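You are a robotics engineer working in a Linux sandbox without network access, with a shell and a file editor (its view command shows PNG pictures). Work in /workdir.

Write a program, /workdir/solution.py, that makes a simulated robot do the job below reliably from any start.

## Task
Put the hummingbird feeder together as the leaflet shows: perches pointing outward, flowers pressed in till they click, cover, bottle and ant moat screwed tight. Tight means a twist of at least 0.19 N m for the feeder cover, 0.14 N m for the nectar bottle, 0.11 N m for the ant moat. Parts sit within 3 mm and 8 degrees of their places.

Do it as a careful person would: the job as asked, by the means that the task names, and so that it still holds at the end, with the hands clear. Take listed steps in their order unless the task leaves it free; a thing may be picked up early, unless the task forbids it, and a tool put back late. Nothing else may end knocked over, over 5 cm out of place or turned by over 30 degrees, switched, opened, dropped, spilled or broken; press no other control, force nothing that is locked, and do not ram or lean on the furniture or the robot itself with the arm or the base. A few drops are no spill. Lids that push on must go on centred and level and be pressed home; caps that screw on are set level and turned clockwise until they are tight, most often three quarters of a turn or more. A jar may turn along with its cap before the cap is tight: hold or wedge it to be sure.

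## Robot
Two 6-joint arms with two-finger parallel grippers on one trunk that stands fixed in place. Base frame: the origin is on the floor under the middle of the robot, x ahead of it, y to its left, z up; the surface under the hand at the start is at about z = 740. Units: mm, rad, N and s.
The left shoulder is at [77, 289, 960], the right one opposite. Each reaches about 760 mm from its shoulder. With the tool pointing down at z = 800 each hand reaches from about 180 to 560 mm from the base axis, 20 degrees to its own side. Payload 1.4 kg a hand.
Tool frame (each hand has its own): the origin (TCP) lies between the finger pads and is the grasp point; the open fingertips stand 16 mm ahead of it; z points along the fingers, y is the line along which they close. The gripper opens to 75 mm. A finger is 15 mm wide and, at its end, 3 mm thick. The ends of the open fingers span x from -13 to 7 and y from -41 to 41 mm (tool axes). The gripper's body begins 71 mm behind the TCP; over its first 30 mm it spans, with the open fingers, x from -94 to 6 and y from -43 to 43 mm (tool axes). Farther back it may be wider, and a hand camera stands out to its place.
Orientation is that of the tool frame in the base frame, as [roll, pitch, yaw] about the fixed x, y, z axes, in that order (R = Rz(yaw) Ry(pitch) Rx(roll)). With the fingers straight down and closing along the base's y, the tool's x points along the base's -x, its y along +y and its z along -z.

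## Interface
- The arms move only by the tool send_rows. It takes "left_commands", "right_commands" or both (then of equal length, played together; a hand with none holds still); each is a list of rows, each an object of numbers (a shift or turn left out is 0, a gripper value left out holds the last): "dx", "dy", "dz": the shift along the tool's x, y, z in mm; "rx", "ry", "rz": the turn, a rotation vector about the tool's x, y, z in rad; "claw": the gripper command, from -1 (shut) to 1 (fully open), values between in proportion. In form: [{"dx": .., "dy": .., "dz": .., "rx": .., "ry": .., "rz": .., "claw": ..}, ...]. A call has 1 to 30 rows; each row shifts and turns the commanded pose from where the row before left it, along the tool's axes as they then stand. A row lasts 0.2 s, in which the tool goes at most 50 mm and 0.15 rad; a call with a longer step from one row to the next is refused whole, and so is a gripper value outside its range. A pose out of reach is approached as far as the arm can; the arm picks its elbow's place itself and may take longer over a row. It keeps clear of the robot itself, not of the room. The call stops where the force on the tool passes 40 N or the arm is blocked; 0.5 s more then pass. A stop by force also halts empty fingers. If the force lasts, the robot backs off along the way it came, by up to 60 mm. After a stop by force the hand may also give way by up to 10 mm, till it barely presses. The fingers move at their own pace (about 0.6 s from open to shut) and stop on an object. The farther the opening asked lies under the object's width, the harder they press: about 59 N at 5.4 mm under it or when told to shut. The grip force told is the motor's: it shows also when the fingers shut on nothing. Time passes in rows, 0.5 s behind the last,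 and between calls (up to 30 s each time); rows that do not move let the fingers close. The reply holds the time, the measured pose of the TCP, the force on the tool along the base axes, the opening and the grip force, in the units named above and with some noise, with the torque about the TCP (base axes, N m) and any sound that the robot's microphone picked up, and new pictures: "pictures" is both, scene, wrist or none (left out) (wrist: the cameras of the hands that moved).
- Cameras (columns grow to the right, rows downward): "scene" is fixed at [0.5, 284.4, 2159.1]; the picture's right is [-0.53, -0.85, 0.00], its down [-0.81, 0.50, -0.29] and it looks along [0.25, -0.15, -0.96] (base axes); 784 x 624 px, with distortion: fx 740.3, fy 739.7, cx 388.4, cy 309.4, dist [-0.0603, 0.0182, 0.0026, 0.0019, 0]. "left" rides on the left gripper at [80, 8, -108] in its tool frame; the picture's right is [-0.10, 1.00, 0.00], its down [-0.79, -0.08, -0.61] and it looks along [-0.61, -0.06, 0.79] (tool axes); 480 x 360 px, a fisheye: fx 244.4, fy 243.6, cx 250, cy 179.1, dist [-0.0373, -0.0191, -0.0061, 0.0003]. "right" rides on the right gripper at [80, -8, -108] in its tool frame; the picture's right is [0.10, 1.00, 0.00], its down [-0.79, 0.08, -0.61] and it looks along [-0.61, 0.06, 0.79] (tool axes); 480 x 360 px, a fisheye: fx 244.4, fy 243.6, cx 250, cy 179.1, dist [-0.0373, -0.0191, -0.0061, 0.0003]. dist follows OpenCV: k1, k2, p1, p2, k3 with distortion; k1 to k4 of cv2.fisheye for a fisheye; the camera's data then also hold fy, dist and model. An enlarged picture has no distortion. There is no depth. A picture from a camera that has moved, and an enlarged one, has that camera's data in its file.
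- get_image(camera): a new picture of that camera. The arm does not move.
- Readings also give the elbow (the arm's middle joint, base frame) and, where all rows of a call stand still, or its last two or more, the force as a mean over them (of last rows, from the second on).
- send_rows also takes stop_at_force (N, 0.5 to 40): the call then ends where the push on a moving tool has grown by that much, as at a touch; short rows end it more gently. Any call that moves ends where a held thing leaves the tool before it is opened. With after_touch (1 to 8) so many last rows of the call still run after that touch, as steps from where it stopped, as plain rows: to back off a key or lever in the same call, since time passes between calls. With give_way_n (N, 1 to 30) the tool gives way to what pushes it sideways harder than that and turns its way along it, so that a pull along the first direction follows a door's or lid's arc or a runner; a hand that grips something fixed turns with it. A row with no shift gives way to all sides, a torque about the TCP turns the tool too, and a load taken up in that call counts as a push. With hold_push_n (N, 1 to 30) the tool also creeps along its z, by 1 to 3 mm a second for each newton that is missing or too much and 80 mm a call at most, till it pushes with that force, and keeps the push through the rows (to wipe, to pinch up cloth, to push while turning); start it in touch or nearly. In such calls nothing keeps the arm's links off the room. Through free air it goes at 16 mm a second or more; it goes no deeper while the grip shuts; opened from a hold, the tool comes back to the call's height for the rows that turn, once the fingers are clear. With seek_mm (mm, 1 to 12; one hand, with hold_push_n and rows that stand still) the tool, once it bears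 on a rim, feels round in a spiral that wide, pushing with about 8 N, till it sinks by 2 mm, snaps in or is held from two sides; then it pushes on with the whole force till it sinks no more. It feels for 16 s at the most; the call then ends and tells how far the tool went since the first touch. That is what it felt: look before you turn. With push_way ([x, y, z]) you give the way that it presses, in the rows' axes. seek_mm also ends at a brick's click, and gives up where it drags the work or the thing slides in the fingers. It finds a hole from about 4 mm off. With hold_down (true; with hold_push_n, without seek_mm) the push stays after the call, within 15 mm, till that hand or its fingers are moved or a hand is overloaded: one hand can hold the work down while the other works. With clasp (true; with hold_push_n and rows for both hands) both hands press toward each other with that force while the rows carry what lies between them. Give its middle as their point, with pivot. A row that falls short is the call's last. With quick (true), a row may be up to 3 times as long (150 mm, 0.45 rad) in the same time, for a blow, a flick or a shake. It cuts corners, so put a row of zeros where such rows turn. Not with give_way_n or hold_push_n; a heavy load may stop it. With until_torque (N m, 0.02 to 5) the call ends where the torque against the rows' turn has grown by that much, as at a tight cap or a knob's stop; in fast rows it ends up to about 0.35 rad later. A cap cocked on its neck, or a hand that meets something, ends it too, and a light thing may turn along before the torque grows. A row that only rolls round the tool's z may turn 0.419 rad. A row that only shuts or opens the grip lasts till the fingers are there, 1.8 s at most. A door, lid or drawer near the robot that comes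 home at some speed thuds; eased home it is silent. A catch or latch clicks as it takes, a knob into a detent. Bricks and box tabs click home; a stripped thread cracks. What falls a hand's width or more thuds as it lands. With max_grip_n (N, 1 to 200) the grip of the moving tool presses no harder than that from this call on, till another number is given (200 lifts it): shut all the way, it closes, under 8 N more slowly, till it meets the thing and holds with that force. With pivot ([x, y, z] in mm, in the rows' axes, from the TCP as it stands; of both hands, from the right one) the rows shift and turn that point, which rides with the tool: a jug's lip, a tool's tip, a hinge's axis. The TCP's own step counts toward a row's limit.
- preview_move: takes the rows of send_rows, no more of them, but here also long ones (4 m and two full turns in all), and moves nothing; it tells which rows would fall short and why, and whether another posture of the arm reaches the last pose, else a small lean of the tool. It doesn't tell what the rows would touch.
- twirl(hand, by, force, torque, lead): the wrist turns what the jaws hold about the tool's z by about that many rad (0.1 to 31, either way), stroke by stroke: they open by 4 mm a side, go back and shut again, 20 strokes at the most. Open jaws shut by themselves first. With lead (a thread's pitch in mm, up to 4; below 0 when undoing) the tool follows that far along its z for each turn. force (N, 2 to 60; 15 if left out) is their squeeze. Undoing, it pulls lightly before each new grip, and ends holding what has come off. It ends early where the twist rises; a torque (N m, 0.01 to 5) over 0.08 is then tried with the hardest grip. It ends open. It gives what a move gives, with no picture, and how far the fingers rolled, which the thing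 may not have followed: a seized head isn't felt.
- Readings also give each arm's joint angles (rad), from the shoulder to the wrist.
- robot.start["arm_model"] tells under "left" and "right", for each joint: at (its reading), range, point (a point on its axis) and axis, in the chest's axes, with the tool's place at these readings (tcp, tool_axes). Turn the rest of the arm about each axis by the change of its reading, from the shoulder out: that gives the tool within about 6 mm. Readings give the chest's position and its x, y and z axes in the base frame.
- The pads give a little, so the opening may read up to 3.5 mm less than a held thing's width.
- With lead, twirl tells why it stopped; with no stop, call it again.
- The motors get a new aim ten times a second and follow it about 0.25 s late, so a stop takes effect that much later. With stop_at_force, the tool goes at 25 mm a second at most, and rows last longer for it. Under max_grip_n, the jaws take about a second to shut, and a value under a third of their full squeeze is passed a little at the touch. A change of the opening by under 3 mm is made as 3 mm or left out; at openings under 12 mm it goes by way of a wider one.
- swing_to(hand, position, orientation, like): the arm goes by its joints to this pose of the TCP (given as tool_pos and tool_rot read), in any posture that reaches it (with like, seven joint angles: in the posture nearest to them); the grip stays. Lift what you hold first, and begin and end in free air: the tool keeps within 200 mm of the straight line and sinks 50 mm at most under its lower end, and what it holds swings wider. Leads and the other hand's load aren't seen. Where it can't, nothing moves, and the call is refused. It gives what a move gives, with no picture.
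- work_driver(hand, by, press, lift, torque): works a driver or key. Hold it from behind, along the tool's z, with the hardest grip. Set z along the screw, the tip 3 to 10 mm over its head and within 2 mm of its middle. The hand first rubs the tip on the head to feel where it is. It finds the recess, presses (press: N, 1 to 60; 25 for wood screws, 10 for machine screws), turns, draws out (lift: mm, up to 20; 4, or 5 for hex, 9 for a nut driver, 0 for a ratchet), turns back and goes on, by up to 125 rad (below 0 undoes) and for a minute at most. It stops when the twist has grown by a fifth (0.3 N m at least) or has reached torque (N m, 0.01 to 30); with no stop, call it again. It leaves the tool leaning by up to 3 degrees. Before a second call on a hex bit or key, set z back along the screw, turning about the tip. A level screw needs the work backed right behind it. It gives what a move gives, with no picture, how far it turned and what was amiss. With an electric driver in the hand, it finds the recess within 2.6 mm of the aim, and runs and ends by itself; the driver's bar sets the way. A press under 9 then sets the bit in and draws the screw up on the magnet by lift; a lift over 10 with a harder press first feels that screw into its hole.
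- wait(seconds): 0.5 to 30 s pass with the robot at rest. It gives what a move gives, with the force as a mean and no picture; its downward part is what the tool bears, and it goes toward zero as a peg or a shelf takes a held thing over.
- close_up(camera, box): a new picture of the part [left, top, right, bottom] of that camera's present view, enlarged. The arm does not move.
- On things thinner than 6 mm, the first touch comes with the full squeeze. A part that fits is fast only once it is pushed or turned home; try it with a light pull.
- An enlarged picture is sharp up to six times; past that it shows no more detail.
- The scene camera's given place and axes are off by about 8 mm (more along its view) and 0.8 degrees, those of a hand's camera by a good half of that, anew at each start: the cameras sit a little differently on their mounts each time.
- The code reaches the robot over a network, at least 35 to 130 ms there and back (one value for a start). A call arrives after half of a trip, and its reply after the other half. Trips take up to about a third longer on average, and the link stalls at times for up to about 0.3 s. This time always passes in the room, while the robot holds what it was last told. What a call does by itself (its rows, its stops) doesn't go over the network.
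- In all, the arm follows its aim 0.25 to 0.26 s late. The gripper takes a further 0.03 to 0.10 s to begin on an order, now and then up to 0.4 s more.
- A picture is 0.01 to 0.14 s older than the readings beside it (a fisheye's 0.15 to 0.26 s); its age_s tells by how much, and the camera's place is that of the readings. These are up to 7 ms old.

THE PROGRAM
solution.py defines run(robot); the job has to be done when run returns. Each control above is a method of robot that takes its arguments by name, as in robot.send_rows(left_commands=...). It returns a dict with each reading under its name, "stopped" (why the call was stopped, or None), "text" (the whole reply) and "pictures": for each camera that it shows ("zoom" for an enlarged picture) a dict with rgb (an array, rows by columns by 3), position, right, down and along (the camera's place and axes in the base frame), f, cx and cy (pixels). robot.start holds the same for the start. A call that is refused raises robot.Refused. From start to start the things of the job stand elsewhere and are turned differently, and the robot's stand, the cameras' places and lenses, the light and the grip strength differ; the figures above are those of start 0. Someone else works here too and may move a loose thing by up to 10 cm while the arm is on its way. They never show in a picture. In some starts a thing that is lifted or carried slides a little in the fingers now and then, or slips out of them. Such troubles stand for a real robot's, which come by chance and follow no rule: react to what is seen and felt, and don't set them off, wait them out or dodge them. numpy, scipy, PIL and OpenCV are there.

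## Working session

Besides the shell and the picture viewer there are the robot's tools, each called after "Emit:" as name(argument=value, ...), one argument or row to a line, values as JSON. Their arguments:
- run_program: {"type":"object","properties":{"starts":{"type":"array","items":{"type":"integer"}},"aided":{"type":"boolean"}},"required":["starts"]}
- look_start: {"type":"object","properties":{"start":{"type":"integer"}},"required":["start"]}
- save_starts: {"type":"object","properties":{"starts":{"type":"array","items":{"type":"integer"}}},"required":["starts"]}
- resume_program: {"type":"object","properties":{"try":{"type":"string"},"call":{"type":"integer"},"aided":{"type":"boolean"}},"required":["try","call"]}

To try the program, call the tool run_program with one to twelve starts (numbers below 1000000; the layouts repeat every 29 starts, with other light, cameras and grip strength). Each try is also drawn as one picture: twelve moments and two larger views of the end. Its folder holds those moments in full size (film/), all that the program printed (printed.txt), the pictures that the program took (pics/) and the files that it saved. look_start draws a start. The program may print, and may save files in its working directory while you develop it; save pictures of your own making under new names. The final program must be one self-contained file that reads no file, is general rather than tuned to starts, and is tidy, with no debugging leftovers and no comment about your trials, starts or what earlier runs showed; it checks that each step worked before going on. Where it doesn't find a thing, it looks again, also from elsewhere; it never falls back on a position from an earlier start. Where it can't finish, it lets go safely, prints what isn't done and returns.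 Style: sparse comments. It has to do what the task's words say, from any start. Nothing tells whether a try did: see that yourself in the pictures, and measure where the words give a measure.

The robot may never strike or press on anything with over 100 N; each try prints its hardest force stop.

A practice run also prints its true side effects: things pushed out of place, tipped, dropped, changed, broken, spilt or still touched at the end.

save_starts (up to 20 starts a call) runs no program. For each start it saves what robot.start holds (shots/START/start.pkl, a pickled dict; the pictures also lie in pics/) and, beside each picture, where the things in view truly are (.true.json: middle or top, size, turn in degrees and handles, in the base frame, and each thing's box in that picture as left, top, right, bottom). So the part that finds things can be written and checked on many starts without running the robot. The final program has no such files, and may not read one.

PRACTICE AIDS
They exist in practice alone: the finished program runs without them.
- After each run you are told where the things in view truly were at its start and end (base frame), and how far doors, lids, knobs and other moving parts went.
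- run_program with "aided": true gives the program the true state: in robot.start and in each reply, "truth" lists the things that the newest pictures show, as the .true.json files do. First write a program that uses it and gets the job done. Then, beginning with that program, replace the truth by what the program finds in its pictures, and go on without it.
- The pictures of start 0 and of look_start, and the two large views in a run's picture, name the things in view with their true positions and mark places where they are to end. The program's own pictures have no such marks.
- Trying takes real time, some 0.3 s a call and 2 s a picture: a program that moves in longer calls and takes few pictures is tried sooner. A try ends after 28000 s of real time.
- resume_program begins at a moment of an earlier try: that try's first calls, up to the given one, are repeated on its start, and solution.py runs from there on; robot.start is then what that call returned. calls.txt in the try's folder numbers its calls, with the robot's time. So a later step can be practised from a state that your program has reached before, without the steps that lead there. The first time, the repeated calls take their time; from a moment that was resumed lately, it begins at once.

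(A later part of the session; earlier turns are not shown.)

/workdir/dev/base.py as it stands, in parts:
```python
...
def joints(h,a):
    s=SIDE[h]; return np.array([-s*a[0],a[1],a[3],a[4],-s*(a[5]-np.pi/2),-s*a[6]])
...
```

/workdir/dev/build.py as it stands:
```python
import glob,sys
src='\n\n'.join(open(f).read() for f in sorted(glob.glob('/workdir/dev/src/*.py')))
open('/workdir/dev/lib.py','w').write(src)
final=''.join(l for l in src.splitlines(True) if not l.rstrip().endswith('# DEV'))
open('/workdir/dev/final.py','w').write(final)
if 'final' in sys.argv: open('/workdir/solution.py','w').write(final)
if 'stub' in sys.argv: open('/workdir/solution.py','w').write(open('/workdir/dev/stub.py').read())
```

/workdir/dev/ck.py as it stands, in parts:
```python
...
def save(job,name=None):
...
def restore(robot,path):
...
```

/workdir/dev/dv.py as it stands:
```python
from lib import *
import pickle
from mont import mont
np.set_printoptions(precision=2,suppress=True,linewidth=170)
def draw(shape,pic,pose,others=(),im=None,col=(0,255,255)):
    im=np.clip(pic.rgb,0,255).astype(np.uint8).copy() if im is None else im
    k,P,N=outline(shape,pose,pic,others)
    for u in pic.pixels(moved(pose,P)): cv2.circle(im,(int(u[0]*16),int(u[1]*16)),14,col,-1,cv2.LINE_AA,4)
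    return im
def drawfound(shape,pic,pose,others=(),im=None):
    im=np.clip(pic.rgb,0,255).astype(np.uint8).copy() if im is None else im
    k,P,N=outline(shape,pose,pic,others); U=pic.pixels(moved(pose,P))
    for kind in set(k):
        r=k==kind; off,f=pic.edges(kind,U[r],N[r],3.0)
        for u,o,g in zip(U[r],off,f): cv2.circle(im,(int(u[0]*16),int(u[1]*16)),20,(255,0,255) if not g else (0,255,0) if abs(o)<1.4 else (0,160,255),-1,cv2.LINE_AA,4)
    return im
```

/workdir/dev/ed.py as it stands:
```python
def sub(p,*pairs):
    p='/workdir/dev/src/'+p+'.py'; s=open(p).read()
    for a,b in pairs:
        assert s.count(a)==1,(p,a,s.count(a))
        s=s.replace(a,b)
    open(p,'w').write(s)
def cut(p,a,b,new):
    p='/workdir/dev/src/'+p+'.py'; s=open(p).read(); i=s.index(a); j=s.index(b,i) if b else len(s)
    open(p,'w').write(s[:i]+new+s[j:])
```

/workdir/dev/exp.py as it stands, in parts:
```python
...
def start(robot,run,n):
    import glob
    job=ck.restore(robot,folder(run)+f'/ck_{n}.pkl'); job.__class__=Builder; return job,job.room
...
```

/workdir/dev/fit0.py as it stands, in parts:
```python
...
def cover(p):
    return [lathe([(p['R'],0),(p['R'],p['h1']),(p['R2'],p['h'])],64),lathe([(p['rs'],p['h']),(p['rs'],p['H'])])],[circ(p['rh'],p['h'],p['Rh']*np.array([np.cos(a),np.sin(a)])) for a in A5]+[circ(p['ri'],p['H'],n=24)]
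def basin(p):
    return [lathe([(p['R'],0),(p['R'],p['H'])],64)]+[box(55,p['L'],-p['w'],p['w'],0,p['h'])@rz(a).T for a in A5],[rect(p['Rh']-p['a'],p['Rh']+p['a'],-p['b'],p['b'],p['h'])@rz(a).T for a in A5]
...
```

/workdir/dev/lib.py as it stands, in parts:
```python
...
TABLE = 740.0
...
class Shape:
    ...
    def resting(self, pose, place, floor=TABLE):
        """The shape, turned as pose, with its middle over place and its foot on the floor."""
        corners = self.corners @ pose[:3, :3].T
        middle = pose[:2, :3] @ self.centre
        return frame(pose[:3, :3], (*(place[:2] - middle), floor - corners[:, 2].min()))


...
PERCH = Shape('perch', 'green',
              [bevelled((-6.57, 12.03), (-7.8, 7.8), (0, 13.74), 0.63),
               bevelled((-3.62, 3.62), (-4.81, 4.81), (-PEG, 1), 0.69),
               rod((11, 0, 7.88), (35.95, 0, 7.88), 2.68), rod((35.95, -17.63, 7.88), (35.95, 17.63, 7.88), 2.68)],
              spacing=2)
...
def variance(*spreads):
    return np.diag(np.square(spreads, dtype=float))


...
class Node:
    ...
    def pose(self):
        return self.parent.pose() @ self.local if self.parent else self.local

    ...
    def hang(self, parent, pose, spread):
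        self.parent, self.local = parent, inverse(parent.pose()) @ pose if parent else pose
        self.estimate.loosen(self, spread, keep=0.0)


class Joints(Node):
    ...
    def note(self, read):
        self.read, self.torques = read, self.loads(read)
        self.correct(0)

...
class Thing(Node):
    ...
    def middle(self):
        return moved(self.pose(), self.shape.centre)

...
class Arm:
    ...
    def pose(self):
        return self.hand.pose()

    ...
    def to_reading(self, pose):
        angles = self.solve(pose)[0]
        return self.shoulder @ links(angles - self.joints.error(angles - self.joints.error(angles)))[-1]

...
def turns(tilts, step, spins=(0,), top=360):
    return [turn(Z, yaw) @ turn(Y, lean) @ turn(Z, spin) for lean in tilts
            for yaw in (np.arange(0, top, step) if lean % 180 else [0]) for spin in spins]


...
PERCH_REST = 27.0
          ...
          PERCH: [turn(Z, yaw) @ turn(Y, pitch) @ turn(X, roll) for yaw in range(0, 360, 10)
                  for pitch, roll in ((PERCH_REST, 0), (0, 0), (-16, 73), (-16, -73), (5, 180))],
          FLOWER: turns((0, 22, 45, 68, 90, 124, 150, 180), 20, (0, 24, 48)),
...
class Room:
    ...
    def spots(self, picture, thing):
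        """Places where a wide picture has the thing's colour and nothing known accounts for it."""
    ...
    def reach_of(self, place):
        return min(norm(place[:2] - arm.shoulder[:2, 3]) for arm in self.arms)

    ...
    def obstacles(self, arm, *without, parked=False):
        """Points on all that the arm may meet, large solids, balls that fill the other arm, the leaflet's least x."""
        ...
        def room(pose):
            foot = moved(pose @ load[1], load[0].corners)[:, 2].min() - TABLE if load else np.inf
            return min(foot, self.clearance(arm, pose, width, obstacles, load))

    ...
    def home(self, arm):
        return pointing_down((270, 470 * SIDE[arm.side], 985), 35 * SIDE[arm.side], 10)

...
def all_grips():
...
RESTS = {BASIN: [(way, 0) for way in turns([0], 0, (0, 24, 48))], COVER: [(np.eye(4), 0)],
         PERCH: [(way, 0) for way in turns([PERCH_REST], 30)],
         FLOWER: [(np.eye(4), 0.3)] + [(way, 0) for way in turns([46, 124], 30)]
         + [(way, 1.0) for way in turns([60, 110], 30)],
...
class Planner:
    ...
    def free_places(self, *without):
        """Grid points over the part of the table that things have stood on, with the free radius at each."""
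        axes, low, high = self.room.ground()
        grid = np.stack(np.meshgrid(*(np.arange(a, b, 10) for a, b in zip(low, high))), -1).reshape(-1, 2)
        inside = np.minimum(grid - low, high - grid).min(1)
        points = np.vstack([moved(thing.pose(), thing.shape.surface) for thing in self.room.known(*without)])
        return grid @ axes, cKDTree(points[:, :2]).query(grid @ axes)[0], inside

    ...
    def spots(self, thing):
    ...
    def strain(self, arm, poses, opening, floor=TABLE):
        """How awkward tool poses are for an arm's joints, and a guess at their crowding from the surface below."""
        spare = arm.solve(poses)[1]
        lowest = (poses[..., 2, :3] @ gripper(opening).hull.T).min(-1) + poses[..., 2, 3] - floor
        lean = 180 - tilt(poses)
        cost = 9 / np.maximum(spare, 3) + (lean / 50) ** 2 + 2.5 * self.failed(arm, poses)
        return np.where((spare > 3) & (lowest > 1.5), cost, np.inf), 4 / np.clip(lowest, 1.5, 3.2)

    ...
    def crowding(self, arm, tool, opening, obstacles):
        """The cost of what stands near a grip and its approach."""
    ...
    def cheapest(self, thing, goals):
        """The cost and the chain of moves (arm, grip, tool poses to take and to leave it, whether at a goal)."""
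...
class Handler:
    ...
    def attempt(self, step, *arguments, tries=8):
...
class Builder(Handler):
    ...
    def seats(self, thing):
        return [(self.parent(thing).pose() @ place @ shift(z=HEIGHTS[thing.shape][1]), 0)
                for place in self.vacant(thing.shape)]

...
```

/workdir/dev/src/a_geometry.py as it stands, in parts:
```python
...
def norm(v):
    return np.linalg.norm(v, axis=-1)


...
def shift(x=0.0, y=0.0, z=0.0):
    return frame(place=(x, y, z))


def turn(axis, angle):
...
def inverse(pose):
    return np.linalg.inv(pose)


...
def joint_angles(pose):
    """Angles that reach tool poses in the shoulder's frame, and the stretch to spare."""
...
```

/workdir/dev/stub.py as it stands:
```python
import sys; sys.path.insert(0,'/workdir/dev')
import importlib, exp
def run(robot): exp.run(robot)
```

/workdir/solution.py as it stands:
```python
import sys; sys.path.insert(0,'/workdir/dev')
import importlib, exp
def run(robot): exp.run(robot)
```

```bash
cd /workdir/dev; python - <<'EOF'
from ed import *
sub('g_plan',("""         PERCH: [(way, 0) for way in turns([PERCH_REST], 30)],
""","""         PERCH: [(way, 0) for way in turns([PERCH_REST], 30)] + [(way, 5.0) for way in turns([-90], 30)]
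         + [(way @ turn(X, roll), 4.0) for way in turns([PERCH_REST + 3], 30) for roll in (-22, 22)],
"""))
sub('f_room',("""for pitch, roll in ((PERCH_REST, 0), (0, 0), (-16, 73), (-16, -73), (5, 180))],""",
"""for pitch, roll in ((PERCH_REST, 0), (0, 0), (-15, 80), (-15, -80), (3, 180), (-90, 0))],"""))
EOF
python build.py stub; cat > t67.py <<'EOF'
from exp import *
import glob, os, types, sys
job=ck.restore(None,'/workdir/runs/060_start430/ck_345.pkl'); room=job.room; job.robot=room.robot=types.SimpleNamespace(n=0)
perch=next(t for t in room.things if t.shape is PERCH and not t.fitted)
room.basin.local=room.basin.local@turn(Z,-110)
for arm in room.arms:
    arm.reading=arm.to_reading(room.home(arm)); arm.joints.note(joint_angles(inverse(arm.shoulder)@arm.reading)[0])
r=np.random.default_rng(int(sys.argv[1]))
places,free,inside=job.planner.free_places(perch)
reach=np.array([room.reach_of(p) for p in places])
ok=places[(free>55)&(inside>10)&(reach<560)&(norm(places-room.basin.pose()[:2,3])>150)]
for pitch,roll in ((-14,90),(-14,-90),(-16,73),(0,180),(-90,0),(26,0)):
  out=[]
  for k in range(8):
    at=np.array([424,489.]) if k==0 else ok[r.integers(len(ok))]; yaw=55 if k==0 else r.uniform(0,360)
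    p=PERCH.resting(turn(Z,yaw)@turn(Y,pitch+r.normal(0,1))@turn(X,roll+r.normal(0,1)),np.r_[at,0])
    perch.hang(None,p,variance(1,1,1,2,2,2)); t0=time.process_time()
    c,m=job.planner.cheapest(perch,job.seats(perch)); out.append(f"{c:.0f}{'-'.join(x[1].kind[:3] for x in m) if m else str(at.round())}({time.process_time()-t0:.0f}s)")
  print(pitch,roll,*out,flush=True)
EOF
(OMP_NUM_THREADS=1 timeout 560 python t67.py 0 > a.txt 2>&1 & OMP_NUM_THREADS=1 timeout 560 python t67.py 1 > b.txt 2>&1; wait); cat a.txt b.txt
```

```text
-14 90 24end-mai(1s) 23end-mai(1s) 25end-mai(1s) 25end-mai(1s) 24end-mai(1s) 23end-mai(1s) 24end-mai(1s) 26end-mai(1s)
-14 -90 25end-mai(1s) 38peg-end-mai(1s) 23end-mai(1s) 23end-mai(1s) 32rod-end-mai(1s) 23end-mai(1s) 23end-mai(1s) 32rod-end-mai(1s)
-16 73 24end-mai(1s) 31rod-end-mai(1s) 24end-mai(1s) 20end-mai(0s) 24end-mai(1s) 21end-mai(0s) 18end-mai(0s) 32rod-end-mai(1s)
0 180 inf[424. 489.](1s) inf[356. 503.](1s) inf[356. 493.](1s) inf[426. 492.](1s) inf[ 515. -379.](1s) inf[406. 513.](1s) inf[ 336. -246.](1s) inf[ 286. -296.](1s)
-90 0 inf[424. 489.](1s) inf[ 445. -328.](1s) inf[520.  51.](1s) inf[ 416. -287.](1s) inf[ 495. -388.](1s) inf[332. 234.](1s) inf[ 326. -286.](1s) inf[295. 424.](1s)
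26 0 12mai(0s) 9mai(0s) 14mai-mai(0s) 9mai(0s) 9mai(0s) 10mai(0s) 15mai-mai(0s) 7mai(0s)
-14 90 24end-mai(1s) 25end-mai(1s) 33rou-mai(1s) 33rou-mai(1s) 25end-mai(1s) 34rod-end-mai(1s) 25end-mai(1s) 25end-mai(1s)
-14 -90 25end-mai(1s) 23end-mai(1s) 31rod-end-mai(1s) 25end-mai(1s) 23end-mai(1s) 31rou-mai(1s) 24end-mai(1s) 33rod-end-mai(1s)
-16 73 24end-mai(1s) 21end-mai(0s) 31rod-end-mai(1s) 21end-mai(0s) 30rod-end-mai(1s) 24end-mai(1s) 29rod-end-mai(1s) 21end-mai(0s)
0 180 inf[424. 489.](1s) inf[411.  93.](1s) inf[ 366. -257.](1s) inf[ 465. -388.](1s) inf[490.   2.](1s) inf[ 597. -180.](1s) inf[ 554. -429.](1s) inf[302. 194.](1s)
-90 0 inf[424. 489.](1s) inf[592. 220.](1s) inf[546. 511.](1s) inf[603. 250.](0s) inf[ 385. -347.](1s) inf[581. 111.](1s) inf[312. 194.](1s) inf[ 385. -327.](1s)
26 0 11mai(0s) 7mai(0s) 10mai(0s) 17mai-mai(0s) 7mai(0s) 15mai-mai(0s) 15mai-mai(0s) 7mai(0s)
```

```bash
cd /workdir/dev; python - <<'EOF'
from ed import *
sub('g_plan',(""" + [(way, 5.0) for way in turns([-90], 30)]
""",""" + [(way, 5.0) for way in turns([-100, -10, 65], 30)]
"""))
EOF
python build.py stub; (OMP_NUM_THREADS=1 timeout 560 python t67.py 0 > a.txt 2>&1 & OMP_NUM_THREADS=1 timeout 560 python t67.py 1 > b.txt 2>&1; wait); cat a.txt b.txt
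```

```text
-14 90 24end-mai(1s) 23end-mai(1s) 25end-mai(1s) 25end-mai(1s) 24end-mai(1s) 23end-mai(1s) 24end-mai(1s) 26end-mai(1s)
-14 -90 25end-mai(1s) 38peg-end-mai(1s) 23end-mai(1s) 23end-mai(1s) 32rod-end-mai(1s) 23end-mai(1s) 23end-mai(1s) 32rod-end-mai(1s)
-16 73 24end-mai(1s) 31rod-end-mai(1s) 24end-mai(1s) 20end-mai(0s) 24end-mai(1s) 21end-mai(0s) 18end-mai(0s) 32rod-end-mai(1s)
0 180 inf[424. 489.](1s) inf[356. 503.](1s) inf[356. 493.](1s) inf[426. 492.](1s) inf[ 515. -379.](1s) inf[406. 513.](1s) inf[ 336. -246.](1s) inf[ 286. -296.](1s)
-90 0 33rou-mai(1s) 34rou-mai(1s) 33mai-mai-mai(1s) 22mai-mai(1s) 39rou-mai-mai(1s) 22mai-mai(0s) 24mai-mai(1s) 21mai-mai(0s)
26 0 12mai(0s) 9mai(0s) 14mai-mai(0s) 9mai(0s) 9mai(0s) 10mai(0s) 15mai-mai(0s) 7mai(0s)
-14 90 24end-mai(1s) 25end-mai(1s) 33rou-mai(1s) 33rou-mai(1s) 25end-mai(1s) 34rod-end-mai(1s) 25end-mai(1s) 25end-mai(1s)
-14 -90 25end-mai(1s) 23end-mai(1s) 31rod-end-mai(1s) 25end-mai(1s) 23end-mai(1s) 31rou-mai(1s) 24end-mai(1s) 33rod-end-mai(1s)
-16 73 24end-mai(1s) 21end-mai(0s) 31rod-end-mai(1s) 21end-mai(0s) 30rod-end-mai(1s) 24end-mai(1s) 29rod-end-mai(1s) 21end-mai(0s)
0 180 inf[424. 489.](1s) inf[411.  93.](1s) inf[ 366. -257.](1s) inf[ 465. -388.](1s) inf[490.   2.](1s) inf[ 597. -180.](1s) inf[ 554. -429.](1s) inf[302. 194.](1s)
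-90 0 33rou-mai(1s) 41rou-mai-mai(1s) 22mai-mai(0s) 42rou-mai-mai(1s) 31mai-mai-mai(1s) 41rou-mai-mai(1s) 30mai-mai-mai(1s) 31mai-mai-mai(1s)
26 0 11mai(0s) 7mai(0s) 10mai(0s) 17mai-mai(0s) 7mai(0s) 15mai-mai(0s) 15mai-mai(0s) 7mai(0s)
```

```bash
cd /workdir/dev; cat > t68.py <<'EOF'
from exp import *
import glob, os, types, sys
job=ck.restore(None,'/workdir/runs/060_start430/ck_345.pkl'); room=job.room; job.robot=room.robot=types.SimpleNamespace(n=0)
perch=next(t for t in room.things if t.shape is PERCH and not t.fitted)
for arm in room.arms:
    arm.reading=arm.to_reading(room.home(arm)); arm.joints.note(joint_angles(inverse(arm.shoulder)@arm.reading)[0])
pl=job.planner; arm=room.arms[0]
G=[g for g in pl.grips[PERCH] if g.kind=='main']
def desc(g):
    h=g.poses[0]; z=h[:3,2]; a=round(np.degrees(np.arctan2(-z[0],-z[2]))); d=-(h[:3,3]-(2.5,0,7))@z
    return f"{a}{'+' if h[1,1]>0 else '-'}{d:.0f}"
print(*[desc(g) for g in G])
obst=room.obstacles(arm,perch,parked=True)
for pitch in (180,-120,-100,-90,-10,27,65,80):
    ok=set()
    for yaw in range(0,360,30):
        p=PERCH.resting(turn(Z,yaw)@turn(Y,pitch),np.array([424,400,0.]))
        for g in G:
            t=p@g.poses
            if np.isfinite(pl.strain(arm,t,g.opening)[0][0]) and np.isfinite(pl.crowding(arm,t[0],g.opening,obst)): ok.add(desc(g))
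    print(pitch,*sorted(ok,key=lambda s:float(s[:-3])))
EOF
OMP_NUM_THREADS=1 python t68.py
```

```text
180+11 180+14 170+11 170+13 160+11 160+14 150+11 150+13 140+11 140+14 130+11 130+14 120+11 120+14 110+11 110+14 30+14 20+11 20+14 10+11 10+13 0+11 0+14 -10+11 -10+13 -20+11 -20+14 -30+11 -30+14 -40+11 -40+14 -50+11 -50+14 -60+11 -60+13 -70+11 -70+14 -80+11 -80+14 -90+11 -90+14 -100+11 -100+13 -110+11 -110+14 -120+11 -120+14 -130+11 -130+14 -140+11 -140+13 -150+11 -150+14 -160+11 -160+14 -170+11 -170+14 -180-11 -180-14 -170-11 -170-13 -160-11 -160-14 -150-11 -150-13 -140-11 -140-14 -130-11 -130-14 -120-11 -120-14 -110-11 -110-14 -100-11 -100-14 -90-11 -90-14 -80-11 -80-13 -70-11 -70-13 -60-11 -60-14 -50-11 -50-14 -40-11 -40-14 -30-11 -30-14 -20-11 -20-14 -10-11 -10-13 0-11 0-14 10-11 10-13 20-11 20-14 30-11 30-14 40-11 40-14 50-11 50-14 60-11 60-13 70-11 70-14 150-14 160-11 160-14 170-11 170-14
180
-120
-100
-90
-10
27
65 -120+14 -120+11 -110+11 -110-11 -110-14 -110+14 -100-11 -100+13 -100+11 -100-14 -90+14 -90-11 -90+11 -90-14 -80+11 -80-11 -80+14 -80-13 -70-13 -70+11 -70+14 -70-11 -60-11 -60+13 -60+11 -60-14 -50+11 -50+14 -50-11 -50-14 -40+11 -40-11 -40-14 -40+14 -30+14 -30-14 -30+11 -30-11 -20-14 -20+14 -20-11 -20+11 -10-13 -10-11
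80 -140+13 -140+11 -130-11 -130+11 -130+14 -130-14 -120-11 -120+14 -120-14 -120+11 -110+11 -110-11 -110-14 -110+14 -100-11 -100+13 -100+11 -100-14 -90+14 -90-11 -90+11 -90-14 -80+11 -80-11 -80+14 -80-13 -70-13 -70+11 -70+14 -70-11 -60-11 -60+13 -60+11 -60-14 -50+11 -50+14 -50-11 -50-14 -40+11 -40-11 -40-14 -40+14 -30+14 -30-14 -30+11 -30-11 -20-14 -20-11
```

```bash
cd /workdir/dev; sed -i 's/424,400/424,489/; s/^print(\*\[desc.*$//' t68.py; OMP_NUM_THREADS=1 python t68.py
```

```text
180 -180-11 -180-14 -170-13 -170+14 -160+14 -160-14 -150+14 150-14 160+14 160-14 170-14 170+13 180+14 180+11
-120 110+14 110+11 120+11 120+14 130+11 130+14 140+14 140+11 150-14 150+13 150+11 160-11 160-14 170-11 170-14
-100 70-11 70-14 110+14 110+11 120+11 120+14 130+11 130+14 150-14
-90 60-11 60-13 70-11 70-14 110+14 110+11 120+11 120+14
-10 -40+11 -40+14 -30-11 -30-14 -30+11 -30+14 -20-11 -20-14 -20+14 -20+11 -10-13 -10+11 -10+13 -10-11 0-14 0-11 0+14 0+11 10-13 10-11 10+11 10+13 20+14 20-14 20+11 20-11 30+14 30-14 30-11 40-11 40-14 50-14 50-11 60-13 60-11
27 -80+11 -80+14 -70+11 -70-13 -70+14 -60-14 -60+13 -60+11 -60-11 -50+11 -50-14 -50+14 -50-11 -40-14 -40-11 -40+11 -40+14 -30-11 -30-14 -30+11 -30+14 -20-11 -20-14 -20+14 -20+11 -10-13 -10+11 -10+13 -10-11 0-14 0-11 0+14 0+11 10-13 10-11 10+11 10+13 20-14 20-11
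65 -120+14 -120+11 -110+11 -110-14 -110+14 -110-11 -100+11 -100-14 -100-11 -100+13 -90-11 -90+14 -90+11 -90-14 -80-13 -80-11 -80+11 -80+14 -70+11 -70-13 -70+14 -70-11 -60-14 -60+13 -60+11 -60-11 -50+11 -50-14 -50+14 -50-11 -40-14 -40-11 -40+11 -40+14 -30-11 -30-14 -30+11 -30+14 -20-11 -20-14 -20+14 -20+11 -10-13 -10-11
80 -140+13 -140+11 -130-11 -130+11 -130-14 -130+14 -120+14 -120-11 -120-14 -120+11 -110+11 -110-14 -110+14 -110-11 -100+11 -100-14 -100-11 -100+13 -90-11 -90+14 -90+11 -90-14 -80-13 -80-11 -80+11 -80+14 -70+11 -70-13 -70+14 -70-11 -60-14 -60+13 -60+11 -60-11 -50+11 -50-14 -50+14 -50-11 -40-14 -40-11 -40+11 -40+14 -30-11 -30-14 -30+11 -30+14 -20-11 -20-14
```

```bash
cd /workdir/dev; python - <<'EOF'
from ed import *
sub('g_plan',("turns([-100, -10, 65], 30)","turns([-102, -20], 30)"))
EOF
python build.py stub; sed -i 's/for pitch,roll in .*/for pitch,roll in ((0,180),(1,180),(-90,0),(-14,90)):/' t67.py; (OMP_NUM_THREADS=1 timeout 560 python t67.py 0 > a.txt 2>&1 & OMP_NUM_THREADS=1 timeout 560 python t67.py 1 > b.txt 2>&1; wait); cat a.txt b.txt
```

```text
0 180 45mai-mai-mai-mai(1s) 38mai-mai-mai(1s) 47mai-mai-mai-mai(1s) 57rou-mai-mai-mai(1s) 45mai-mai-mai-mai(1s) 45mai-mai-mai-mai(1s) 45mai-mai-mai-mai(1s) 47rou-mai-mai(1s)
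1 180 45mai-mai-mai-mai(1s) 51mai-mai-mai-mai(1s) 40mai-mai-mai(1s) 47mai-mai-mai-mai(1s) 52mai-mai-mai-mai(1s) 45mai-mai-mai-mai(1s) 45mai-mai-mai-mai(1s) 36mai-mai-mai(1s)
-90 0 31rou-mai(1s) 39rou-mai-mai(1s) 30mai-mai-mai(1s) 23mai-mai(1s) 21mai-mai(0s) 22mai-mai(1s) 29mai-mai-mai(1s) 42rou-mai-mai(1s)
-14 90 24end-mai(1s) 34rod-end-mai(1s) 24end-mai(1s) 24end-mai(1s) 25end-mai(1s) 24end-mai(1s) 32rou-mai(1s) 22end-mai(1s)
0 180 45mai-mai-mai-mai(1s) 48mai-mai-mai-mai(1s) 45mai-mai-mai-mai(1s) 36mai-mai-mai(1s) 47mai-mai-mai-mai(1s) 37mai-mai-mai(1s) 45mai-mai-mai-mai(1s) 48mai-mai-mai-mai(1s)
1 180 45mai-mai-mai-mai(1s) 46mai-mai-mai-mai(1s) 48mai-mai-mai-mai(1s) 52mai-mai-mai-mai(1s) 47mai-mai-mai-mai(1s) 36mai-mai-mai(1s) 50mai-mai-mai-mai(1s) 47rou-mai-mai(1s)
-90 0 32rou-mai(1s) 21mai-mai(0s) 35peg-mai-mai(1s) 32mai-mai-mai(1s) 31mai-mai-mai(1s) 31rou-mai(1s) 38rou-mai-mai(1s) 31rou-mai(1s)
-14 90 24end-mai(1s) 26end-mai(1s) 32rou-mai(1s) 34rod-end-mai(1s) 25end-mai(1s) 34rou-mai(1s) 25end-mai(1s) 32rod-end-mai(1s)
```

```bash
cd /workdir/dev; cat > t69.py <<'EOF'
from exp import *
import glob, os, types, sys
job=ck.restore(None,'/workdir/runs/060_start430/ck_345.pkl'); room=job.room; job.robot=room.robot=types.SimpleNamespace(n=0)
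for arm in room.arms:
    arm.reading=arm.to_reading(room.home(arm)); arm.joints.note(joint_angles(inverse(arm.shoulder)@arm.reading)[0])
r=np.random.default_rng(int(sys.argv[1]))
def test(thing,tilts,n=8):
    places,free,inside=job.planner.free_places(thing)
    reach=np.array([room.reach_of(p) for p in places])
    ok=places[(free>thing.shape.radius+25)&(inside>10)&(reach<560)&(norm(places-room.basin.pose()[:2,3])>150)]
    keep=thing.pose()
    for t in tilts:
      out=[]
      for k in range(n):
        at=ok[r.integers(len(ok))]
        p=thing.shape.resting(turn(Z,r.uniform(0,360))@turn(Y,t+r.normal(0,1))@turn(Z,r.uniform(0,360)),np.r_[at,0])
        thing.hang(None,p,variance(1,1,1,2,2,2)); t0=time.process_time()
        c,m=job.planner.cheapest(thing,job.seats(thing)); out.append(f"{c:.0f}{'-'.join(x[1].kind[:3] for x in m) if m else str(at.round())}({time.process_time()-t0:.0f}s)")
      print(thing.shape.name,t,*out,flush=True)
    thing.hang(None,keep,variance(1,1,1,2,2,2))
if sys.argv[1]=='0':
    test(room.things[-1],(38,45,123,129,180))
else:
    test(room.bottle,(0,90),5)
    room.bottle.hang(room.cover,room.cover.pose()@shift(z=12.3),variance(1,1,1,1,1,1)); room.bottle.fitted=True
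    test(room.moat,(0,60,90,100))
EOF
(OMP_NUM_THREADS=1 timeout 560 python t69.py 0 > a.txt 2>&1 & OMP_NUM_THREADS=1 timeout 560 python t69.py 1 > b.txt 2>&1; wait); cat a.txt b.txt
```

```text
flower 38 9mai(0s) 10mai(0s) 8mai(0s) 9mai(0s) 8mai(0s) 8mai(0s) 8mai(0s) 8mai(0s)
flower 45 8mai(0s) 20pet-mai(1s) 8mai(0s) 8mai(0s) 8mai(0s) 8mai(0s) 13mai(1s) 19pet-mai(1s)
flower 123 24pet-mai(3s) 21pet-mai(1s) 19pet-mai(1s) 28pet-pet-mai(4s) 28pet-pet-mai(4s) 18pet-mai(1s) 23pet-mai(5s) 18pet-mai(1s)
flower 129 22pet-mai(1s) 29pet-pet-mai(3s) 28pet-pet-mai(3s) 28pet-pet-mai(3s) 22pet-mai(4s) 24pet-mai(3s) 20pet-mai(1s) 22pet-mai(1s)
flower 180 27pet-pet-mai(4s) 28pet-pet-mai(6s) 28pet-pet-mai(3s) 28pet-pet-mai(4s) 27pet-pet-mai(4s) 27pet-pet-mai(4s) 28pet-pet-mai(4s) 27pet-pet-mai(4s)
bottle 0 6mai(0s) 6mai(0s) 6mai(0s) 6mai(0s) 6mai(0s)
bottle 90 8mai(0s) 14mai-mai(0s) 9mai(0s) 15mai-mai(0s) 9mai(0s)
moat 0 6mai(0s) 7mai(0s) 6mai(0s) 7mai(0s) 6mai(0s) 7mai(0s) 6mai(0s) 6mai(0s)
moat 60 7mai(0s) 8mai(0s) 11mai(0s) 8mai(0s) 7mai(0s) 8mai(0s) 10mai(0s) 9mai(0s)
moat 90 12mai(0s) 12mai(0s) 11mai(0s) 9mai(0s) 14mai-mai(0s) 8mai(0s) 9mai(0s) 12mai(0s)
moat 100 12mai(0s) 9mai(0s) 9mai(0s) 10mai(0s) 11mai(0s) 16mai-mai(0s) 13mai(0s) 14mai(0s)
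```

```bash
cd /workdir/dev; cat cur.py stub.py rec.py | head -80; cat lg seg; ls /workdir/runs | tail -20; ls /workdir/runs/060_start430 | head -30; ./lg 060_start430 170 | tail -30
```

```text
from exp import *
import lib
def main(robot): lib.run(robot)
import sys; sys.path.insert(0,'/workdir/dev')
import importlib, exp
def run(robot): exp.run(robot)
import pickle, time, numpy as np, cv2
class Capped(BaseException): pass
class Rec:
    cap=1700
    def __init__(s,robot): s.robot=robot; s.start=robot.start; s.Refused=robot.Refused; s.n=0; s.f=open('rec.pkl','wb'); s.put('start',{},robot.start); s.truth=None
    def put(s,name,kw,r):
        r=dict(r)
        if 'pictures' in r and r['pictures']: r['pictures']={k:{**v,'rgb':cv2.imencode('.png',v['rgb'])[1]} for k,v in r['pictures'].items()}
        pickle.dump((name,kw,r),s.f); s.f.flush()
    def __getattr__(s,name):
        f=getattr(s.robot,name)
        def call(**kw):
            if s.n>s.cap: raise Capped()
            r=f(**kw); s.n+=1; s.put(name,kw,r)
            if r.get('truth'): s.truth=r['truth']
            return r
        return call
def load(path):
    out=[]; f=open(path,'rb')
    while True:
        try: n,kw,r=pickle.load(f)
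        except EOFError: return out
        out.append((n,kw,r))
def dec(r):
    r=dict(r)
    if r.get('pictures'): r['pictures']={k:{**v,'rgb':cv2.imdecode(v['rgb'],-1)} for k,v in r['pictures'].items()}
    return r
class Replay:
    class Refused(Exception): pass
    def __init__(s,path): s.log=load(path); s.start=dec(s.log[0][2]); s.n=0; s.truth=None
    def __getattr__(s,name):
        def call(**kw):
            s.n+=1
            if s.n>=len(s.log) or s.log[s.n][0]!=name: raise EOFError(f'diverged at {s.n}: {name}')
            return dec(s.log[s.n][2])
        return call
def folder(run):
    import os,glob
    d=f'/workdir/runs/{run}'
    return d if os.path.isdir(d) else sorted(glob.glob(d+'*'))[0]
#!/bin/bash
d=$(ls -d /workdir/runs/* | tail -1); [ -n "$1" ] && { d=/workdir/runs/$1; [ -d $d ] || d=$(ls -d /workdir/runs/$1* | tail -1); }
sed -e 's/np.int64//g; s/array//g; s/  */ /g' $d/log.txt | cut -c1-${2:-170}
#!/bin/bash
# seg run a b : log lines between call numbers
./lg $1 ${4:-150} | awk -v a=$2 -v b=$3 '{if($2 ~ /^[0-9]+$/) n=$2} n>=a && n<=b' | grep -v '^Setback'
058_start301
058_start302
058_start303
058_start304
058_start305
058_start306
059_start406
059_start407
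059_start409
059_start413
059_start418
059_start423
059_start426
059_start429
059_start430
059_start431
059_start433
059_start434
060_start430
060_start433
calls.txt
ck_163.pkl
ck_193.pkl
ck_235.pkl
ck_300.pkl
ck_345.pkl
ck_389.pkl
ck_422.pkl
ck_454.pkl
ck_489.pkl
ck_49.pkl
ck_542.pkl
ck_575.pkl
ck_695.pkl
ck_864.pkl
film
film.png
log.txt
ov_103.jpg
ov_105.jpg
ov_108.jpg
ov_113.jpg
ov_115.jpg
ov_116.jpg
ov_118.jpg
ov_120.jpg
ov_122.jpg
ov_132.jpg
ov_134.jpg
ov_144.jpg
 refind 830 [ 0.84 174.3 -0.19]
 stroke 830 180.0 False Mz 0.09 height 162.6 [343.72 -57.62] 
 slip 0.0
 look 832 right basin True [ 6.3 0. 0.96 43.9 ] [348.3 -60.4 753.5] 0.1
 look 833 right moat True [ 3.83 0. 0.86 42.94] [343.5 -58.3 968.4] 0.8
 gripped 836 moat 44.0 44.2 0 [2.3, 2.5, 0.1]
 refind 841 [ 0.84 170.64 0.12]
 stroke 841 180.0 False Mz 0.21 height 162.6 [343.63 -57.47] 
 slip 0.0
 look 843 right basin True [ 6. 0. 0.97 45.11] [348.2 -60.3 753.6] 0.1
 look 844 right moat True [ 2.76 0. 0.87 43.56] [343.3 -58. 968.3] 0.7
 gripped 847 moat 44.0 44.2 0 [4.8, 3.4, 1.3]
 refind 852 [ 0.85 176.15 -0.05]
 stroke 852 7.5 True Mz -0.19 height 162.6 [343.57 -57.4 ] 
 slip 0.0
 look 854 right basin True [ 6.96 0. 0.97 46.37] [348.2 -60.3 753.6] 0.1
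 look 855 right moat True [ 2.63 0. 0.88 48.09] [343.3 -58.2 968.3] 0.7
 gripped 858 moat 44.0 44.2 0 [5.5, 4.2, 2.0]
 refind 863 [ 0.82 159.61 -0.53]
 stroke 863 30.0 False Mz 0.25 height 162.6 [343.77 -56.98] 
 slip 24.2
 look 864 right moat True [20.57 0. 0.92 54.76] [343.4 -58.2 968.7] 2.0
 tight 864 [ -0.32 0.21 163.24 -0.09 1.84 39.15]
CHECKPOINT 864 None
 refind 867 [ 0.77 141.51 -0.01]
 look 869 right perch None 0 [431. -33.3 756.2] 0.1
 look 870 right flower True [ 3.07 0. 0.94 24.65] [385.4 -68.7 775.3] 0.9
 look 871 right flower None 0 [368.2 -20.3 775.3] 0.6
 review [('perch', [True], ([15.6, -0.8, -0.3])), ('perch', [True], ([16.6, -0.4, 0.5])), ('perch', [True], ([15.6, 1.5, -0.1])), ('perch', [None], ([15.3, 0.1, 0.1])), (
The feeder is put together.
```

```bash
cd /workdir/dev; cp cur.py cur_whole.py; cat > cur.py <<'EOF'
from exp import *
import lib
def main(robot):
    job,room=start(robot,'060_start430',163)
    job.planner.grips=all_grips()
    perches=sorted([t for t in room.things if t.shape is PERCH and not t.fitted],key=lambda t:room.reach_of(t.middle()))
    print([t.middle().round() for t in perches])
    for perch,way in zip(perches,[turn(Y,10)@turn(X,55),turn(Y,-75),turn(Y,10)@turn(X,-55)]):
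        goals=[(PERCH.resting(turn(Z,yaw)@way,spot,TABLE),0) for yaw in range(0,360,30) for spot in job.planner.spots(perch)]
        try: job.attempt(job.carry,perch,goals,tries=1)
        except Unfinished as e: print('setup',e)
        print('SETUP',robot.n,perch.known,perch.middle().round(),perch.pose()[2,:3].round(2))
    ck.save(job)
    while any(t.shape is PERCH and not t.fitted for t in room.things):
        job.attempt(job.fit); ck.save(job)
EOF
python build.py stub; ./lg 060_start430 | grep CHECK | head -4; sed -n 160,168p /workdir/runs/060_start430/calls.txt | cut -c1-100; cat ck.py
```

```text
CHECKPOINT 49 None
CHECKPOINT 163 None
CHECKPOINT 193 None
CHECKPOINT 235 None
160 294.7 s send_rows
161 295.7 s send_rows
162 295.9 s close_up
163 297.0 s close_up
164 304.7 s send_rows
165 307.0 s send_rows
166 307.1 s close_up
167 309.4 s send_rows
168 309.7 s close_up
import pickle
def save(job,name=None):
    import lib
    class P(pickle.Pickler):
        def persistent_id(s,o):
            if o is job.robot: return 'robot'
            if o is job.planner.grips: return 'grips'
            if isinstance(o,lib.Shape): return o.name.upper()
    n=job.robot.n
    P(open(f'ck_{n}.pkl','wb')).dump(job); print('CHECKPOINT',n,name)
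def restore(robot,path):
    import lib
    class U(pickle.Unpickler):
        def persistent_load(s,k): return robot if k=='robot' else None if k=='planner' else lib.all_grips() if k=='grips' else getattr(lib,k)
    job=U(open(path,'rb')).load()
    if job.planner is None:
        job.planner=lib.Planner(job.room)
        for t in job.room.things: t.failures=0
        for arm in job.room.arms: arm.sounds=''
    job.room.__dict__.setdefault('hints',[])
    if robot is not None: robot.n=int(path.split('_')[-1][:-4]); open('offset','w').write(str(robot.n))
    return job
```

Emit:
resume_program(
  try="060_start430",
  call=163,
)

```text
start 430: the program ran to its end; ended at 1262 s after 621 calls; force stops 0; side effects: none; picture: runs/061_start430/film.png
truly, at the start (base frame, mm): feeder basin middle [518.0, -6.0, 754.0], turned -105.0 degrees; perch middle [350.0, 502.0, 746.0], turned -101.0 degrees; perch middle [300.0, 181.0, 746.0], turned -134.0 degrees; perch middle [530.0, 238.0, 752.0], turned -98.0 degrees; perch middle [351.0, -17.0, 746.0], turned -169.0 degrees; perch middle [598.0, 231.0, 746.0], turned -62.0 degrees; feeder cover middle [357.0, -211.0, 756.0], turned 81.0 degrees; feeding flower middle [318.0, 117.0, 750.0], turned 160.0 degrees; feeding flower middle [375.0, 338.0, 752.0], turned 116.0 degrees; feeding flower middle [296.0, 303.0, 750.0], turned -15.0 degrees; feeding flower middle [545.0, 441.0, 750.0], turned 20.0 degrees; feeding flower middle [283.0, -41.0, 750.0], turned -110.0 degrees; nectar bottle middle [678.0, -350.0, 768.0], turned -101.0 degrees; ant moat middle [385.0, -432.0, 762.0], turned 26.0 degrees; bottle block middle [599.0, -300.0, 755.0], turned -61.0 degrees; drying board middle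 [450.0, 290.0, 750.0], turned -90.0 degrees
truly, at the end (base frame, mm): feeder basin middle [328.0, -44.0, 754.0], turned -164.0 degrees; perch middle [305.0, 39.0, 757.0], turned 105.0 degrees; perch middle [405.0, 2.0, 757.0], turned 33.0 degrees; perch middle [401.0, -105.0, 757.0], turned -39.0 degrees; perch middle [298.0, -134.0, 757.0], turned -110.0 degrees; perch middle [239.0, -45.0, 757.0], turned 179.0 degrees; feeder cover middle [330.0, -49.0, 776.0], turned 20.0 degrees; feeding flower middle [318.0, 117.0, 750.0], turned 160.0 degrees; feeding flower middle [375.0, 338.0, 752.0], turned 116.0 degrees; feeding flower middle [296.0, 303.0, 750.0], turned -15.0 degrees; feeding flower middle [545.0, 441.0, 750.0], turned 20.0 degrees; feeding flower middle [488.0, -223.0, 750.0], turned 1.0 degrees; nectar bottle middle [678.0, -350.0, 768.0], turned -101.0 degrees; ant moat middle [385.0, -432.0, 762.0], turned 26.0 degrees; drying board middle [450.0, 290.0, 750.0], turned -90.0 degrees; bottle block middle [599.0, -300.0, 755.0], turned -61.0 degrees
cpu 107 calls 784 None
```

```bash
cd /workdir/dev; ./lg 061_start430 190 | grep -E "SETUP|setup|plan|SETBACK|check|CHECK" | head -70
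```

```text
 plan 163 perch [('left', 'main', 3, 55, ([424., 508., 768.]))]
 plan 172 perch [('left', 'main', 4, 55, ([424., 508., 768.]))]
SETUP 180 True [426. 497. 754.] [ 0.22 0.98 -0.01]
 plan 180 perch [('left', 'main', 28, 20, ([343., 485., 770.])), ('left', 'main', 30, 25, ([313., 433., 761.]))]
 plan 191 perch [('left', 'main', 28, 20, ([342., 486., 769.])), ('left', 'main', 30, 25, ([313., 433., 761.]))]
 plan 199 perch [('left', 'main', 27, 20, ([322., 486., 770.])), ('left', 'main', 30, 25, ([313., 433., 761.]))]
 plan 208 perch [('left', 'main', 27, 21, ([322., 486., 770.])), ('left', 'main', 30, 25, ([313., 433., 761.]))]
 plan 215 perch [('left', 'main', 27, 20, ([322., 486., 770.])), ('left', 'main', 30, 25, ([313., 433., 761.]))]
 plan 223 perch [('left', 'main', 27, 20, ([323., 485., 769.])), ('left', 'main', 30, 25, ([313., 433., 761.]))]
 plan 230 perch [('left', 'main', 27, 20, ([322., 486., 770.])), ('left', 'main', 30, 25, ([313., 433., 761.]))]
 plan 238 perch [('left', 'main', 27, 20, ([321., 486., 770.])), ('left', 'main', 30, 25, ([313., 433., 761.]))]
 plan 245 perch [('left', 'main', 27, 20, ([322., 486., 770.])), ('left', 'main', 30, 25, ([313., 433., 761.]))]
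 plan 253 perch [('left', 'main', 27, 20, ([322., 485., 770.])), ('left', 'main', 30, 25, ([313., 433., 761.]))]
 plan 260 perch [('left', 'main', 27, 20, ([322., 486., 770.])), ('left', 'main', 30, 25, ([313., 433., 761.]))]
 plan 269 perch [('left', 'main', 27, 20, ([322., 485., 770.])), ('left', 'main', 30, 25, ([313., 433., 761.]))]
SETBACK 277 the perch could not be taken the right way round
setup the perch could not be taken the right way round
SETUP 278 True [288. 504. 746.] [-0.45 -0. 0.89]
 plan 278 perch [('right', 'main', 9, 54, ([ 499., -443., 768.]))]
 plan 289 perch [('right', 'main', 10, 53, ([ 499., -444., 768.]))]
SETUP 297 True [ 497. -431. 753.] [ 0.24 -0.97 -0.01]
CHECKPOINT 297 None
 plan 297 perch [('left', 'rod', 28, 28, ([538., 75., 766.])), ('right', 'ends', 48, 38, ([494., 76., 775.])), ('left', 'main', 17, 10, ([398., -20., 775.]))]
 plan 308 perch [('left', 'rod', 32, 32, ([526., 6., 766.])), ('right', 'ends', 47, 38, ([493., 76., 775.])), ('left', 'main', 17, 10, ([398., -20., 775.]))]
 plan 316 perch [('right', 'ends', 46, 38, ([474., 86., 775.])), ('left', 'main', 17, 10, ([398., -20., 775.]))]
 plan 327 perch [('right', 'ends', 46, 39, ([474., 87., 773.])), ('left', 'main', 17, 10, ([398., -20., 775.]))]
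 plan 335 perch [('left', 'main', 17, 10, ([398., -20., 775.]))]
 plan 347 perch [('left', 'main', 17, 9, ([398., -21., 776.]))]
 check perch True [ 0.14 0.07 0.36 0.03 -0.18 -0.31]
CHECKPOINT 379 None
 plan 379 perch [('left', 'main', 33, 33, ([493., 57., 766.])), ('left', 'main', 17, 10, ([ 303., -120., 775.]))]
 plan 387 perch [('left', 'main', 33, 32, ([493., 56., 765.])), ('left', 'main', 17, 10, ([ 303., -120., 775.]))]
 plan 395 perch [('left', 'main', 17, 10, ([ 303., -120., 775.]))]
 plan 404 perch [('left', 'main', 17, 10, ([ 303., -119., 776.]))]
 check perch True [ 0.01 0.15 -0.07 -0.06 0.15 -0.37]
CHECKPOINT 420 None
 plan 420 perch [('right', 'ends', 38, 43, ([ 454., -331., 781.])), ('right', 'main', 45, 10, ([ 393., -111., 775.]))]
 plan 433 perch [('right', 'ends', 38, 43, ([ 453., -331., 782.])), ('right', 'main', 45, 10, ([ 393., -111., 775.]))]
 plan 442 perch [('right', 'main', 37, 10, ([ 393., -111., 775.]))]
 plan 450 perch [('right', 'main', 37, 10, ([ 393., -111., 775.]))]
 check perch True [-0.23 -0.13 0.74 0.88 0.97 -0.52]
CHECKPOINT 466 None
 plan 466 perch [('left', 'ends', 52, 35, ([305., 205., 783.])), ('right', 'main', 37, 0, ([322., 19., 773.]))]
 plan 477 perch [('left', 'ends', 52, 34, ([304., 205., 783.])), ('right', 'main', 37, 0, ([322., 19., 773.]))]
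 plan 486 perch [('right', 'main', 28, 0, ([322., 19., 773.]))]
 replan 490 True 11.590493528489333 0.19999999999999996
 plan 490 perch [('left', 'main', 7, 7, ([304., 211., 768.])), ('left', 'main', 37, 10, ([321., 24., 775.]))]
 plan 501 perch [('left', 'main', 7, 7, ([304., 212., 768.])), ('left', 'main', 37, 10, ([321., 24., 775.]))]
 plan 509 perch [('left', 'main', 37, 10, ([321., 24., 775.]))]
 plan 518 perch [('left', 'main', 37, 10, ([321., 24., 775.]))]
 check perch True [ 0.04 -0.53 -0.13 -0.54 -0.07 -0.51]
CHECKPOINT 737 None
 plan 753 perch [('left', 'main', 37, 10, ([310., 21., 776.]))]
 plan 762 perch [('left', 'main', 37, 10, ([310., 20., 776.]))]
 check perch True [ 0.05 -0.08 -0.17 -0.99 0.02 0.62]
CHECKPOINT 784 None
```

```bash
cd /workdir/dev; ./seg 061_start430 518 760 | grep -vE "^ look|^ over" | head -90
```

```text
 plan 518 perch [('left', 'main', 37, 10, ([321., 24., 775.]))]
 down 531 27.4 24.4 [-1.0, 1.7, 15.9] 
 nudged 532 27.3 
 misjudged 534 [ 0.24 -0.29 0.31] [ 0.24 -0.29 0. ] [-0.68 0.07 -0.73]
 down 546 27.2 24.4 [-2.6, 2.9, 14.8] 
 nudged 547 27.1 
 misjudged 549 [0.85 0.67 0.5 ] [0.67 0.55 0. ] [-0.68 0.07 -0.73]
 down 583 27.5 24.4 [-2.6, 4.0, 14.9] 
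 nudged 584 27.3 
 misjudged 588 [0.04 0.38 0.26] [0.04 0.38 0. ] [-0.68 0.07 -0.73]
 down 622 28.0 24.4 [-3.0, 2.0, 15.9] 
 nudged 623 28.1 
 misjudged 627 [-0.61 0.26 0.94] [-0.59 0.45 0. ] [-0.68 0.07 -0.73]
 down 645 27.4 24.4 [-2.5, 3.2, 15.8] 
 nudged 646 27.6 
 misjudged 650 [ 0.7 -0.34 0.88] [-0.33 -0.13 0. ] [-0.68 0.06 -0.73]
 down 679 27.4 24.4 [-1.5, 2.0, 14.2] 
 nudged 680 27.9 
 misjudged 684 [-0.49 0.88 0.8 ] [0.31 0.13 0. ] [-0.68 0.07 -0.73]
 down 710 27.5 24.4 [-1.0, 0.7, 12.7] 
 nudged 711 27.9 
 misjudged 715 [-0.19 -1.37 0.64] [-0.12 -0.01 0. ] [-0.69 0.07 -0.72]
 down 729 23.0 24.4 [-0.6, 1.0, 2.1] 
 down 730 15.9 21.1 [-3.3, 3.7, 7.8] 
 pushed 732 0.7 
 check perch True [ 0.04 -0.53 -0.13 -0.54 -0.07 -0.51]
CHECKPOINT 737 None
 gripped 743 cover 37.0 36.8 0 [-4.7, 4.0, 3.4]
 refind 748 [ 0.94 210.76 -0.39]
 stroke 748 67.5 False Mz 0.13 height 20.7 [331.75 -57.18] 
 plan 753 perch [('left', 'main', 37, 10, ([310., 21., 776.]))]
 aimed 759 [ 0.51 -0.63 0.27 0.02 -0. -0.11]
 gripped 760 perch 15.2 15.6 0.1 [-1.4, 1.5, 3.1]
```

```bash
cd /workdir/dev; cp cur_whole.py cur.py; python build.py final; cd ..; python -m py_compile solution.py && awk 'length>120' solution.py | wc -l; grep -c "DEV\|ck\.save" solution.py; wc -l solution.py; mkdir -p /tmp/v062; cp solution.py /tmp/v062/; cp -r dev/src /tmp/v062/; grep -n -A8 "^RESTS" solution.py
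```

```text
0
0
2377 solution.py
1364:RESTS = {BASIN: [(way, 0) for way in turns([0], 0, (0, 24, 48))], COVER: [(np.eye(4), 0)],
1365-         PERCH: [(way, 0) for way in turns([PERCH_REST], 30)] + [(way, 5.0) for way in turns([-102, -20], 30)]
1366-         + [(way @ turn(X, roll), 4.0) for way in turns([PERCH_REST + 3], 30) for roll in (-22, 22)],
1367-         FLOWER: [(np.eye(4), 0.3)] + [(way, 0) for way in turns([46, 124], 30)]
1368-         + [(way, 1.0) for way in turns([60, 110], 30)],
1369-         BOTTLE: [(way, 0) for way in turns([90], 20)],
1370-         MOAT: [(np.eye(4), 0)] + [(way, 0) for way in turns([90], 30)] + [(way, 1.0) for way in turns([12], 30)]}
1371-HANDLES = {PERCH: (2.5, 0, 7), FLOWER: (0, 0, 5.5), MOAT: (0, 0, 23)}
1372-REGRIP = 5.0
```

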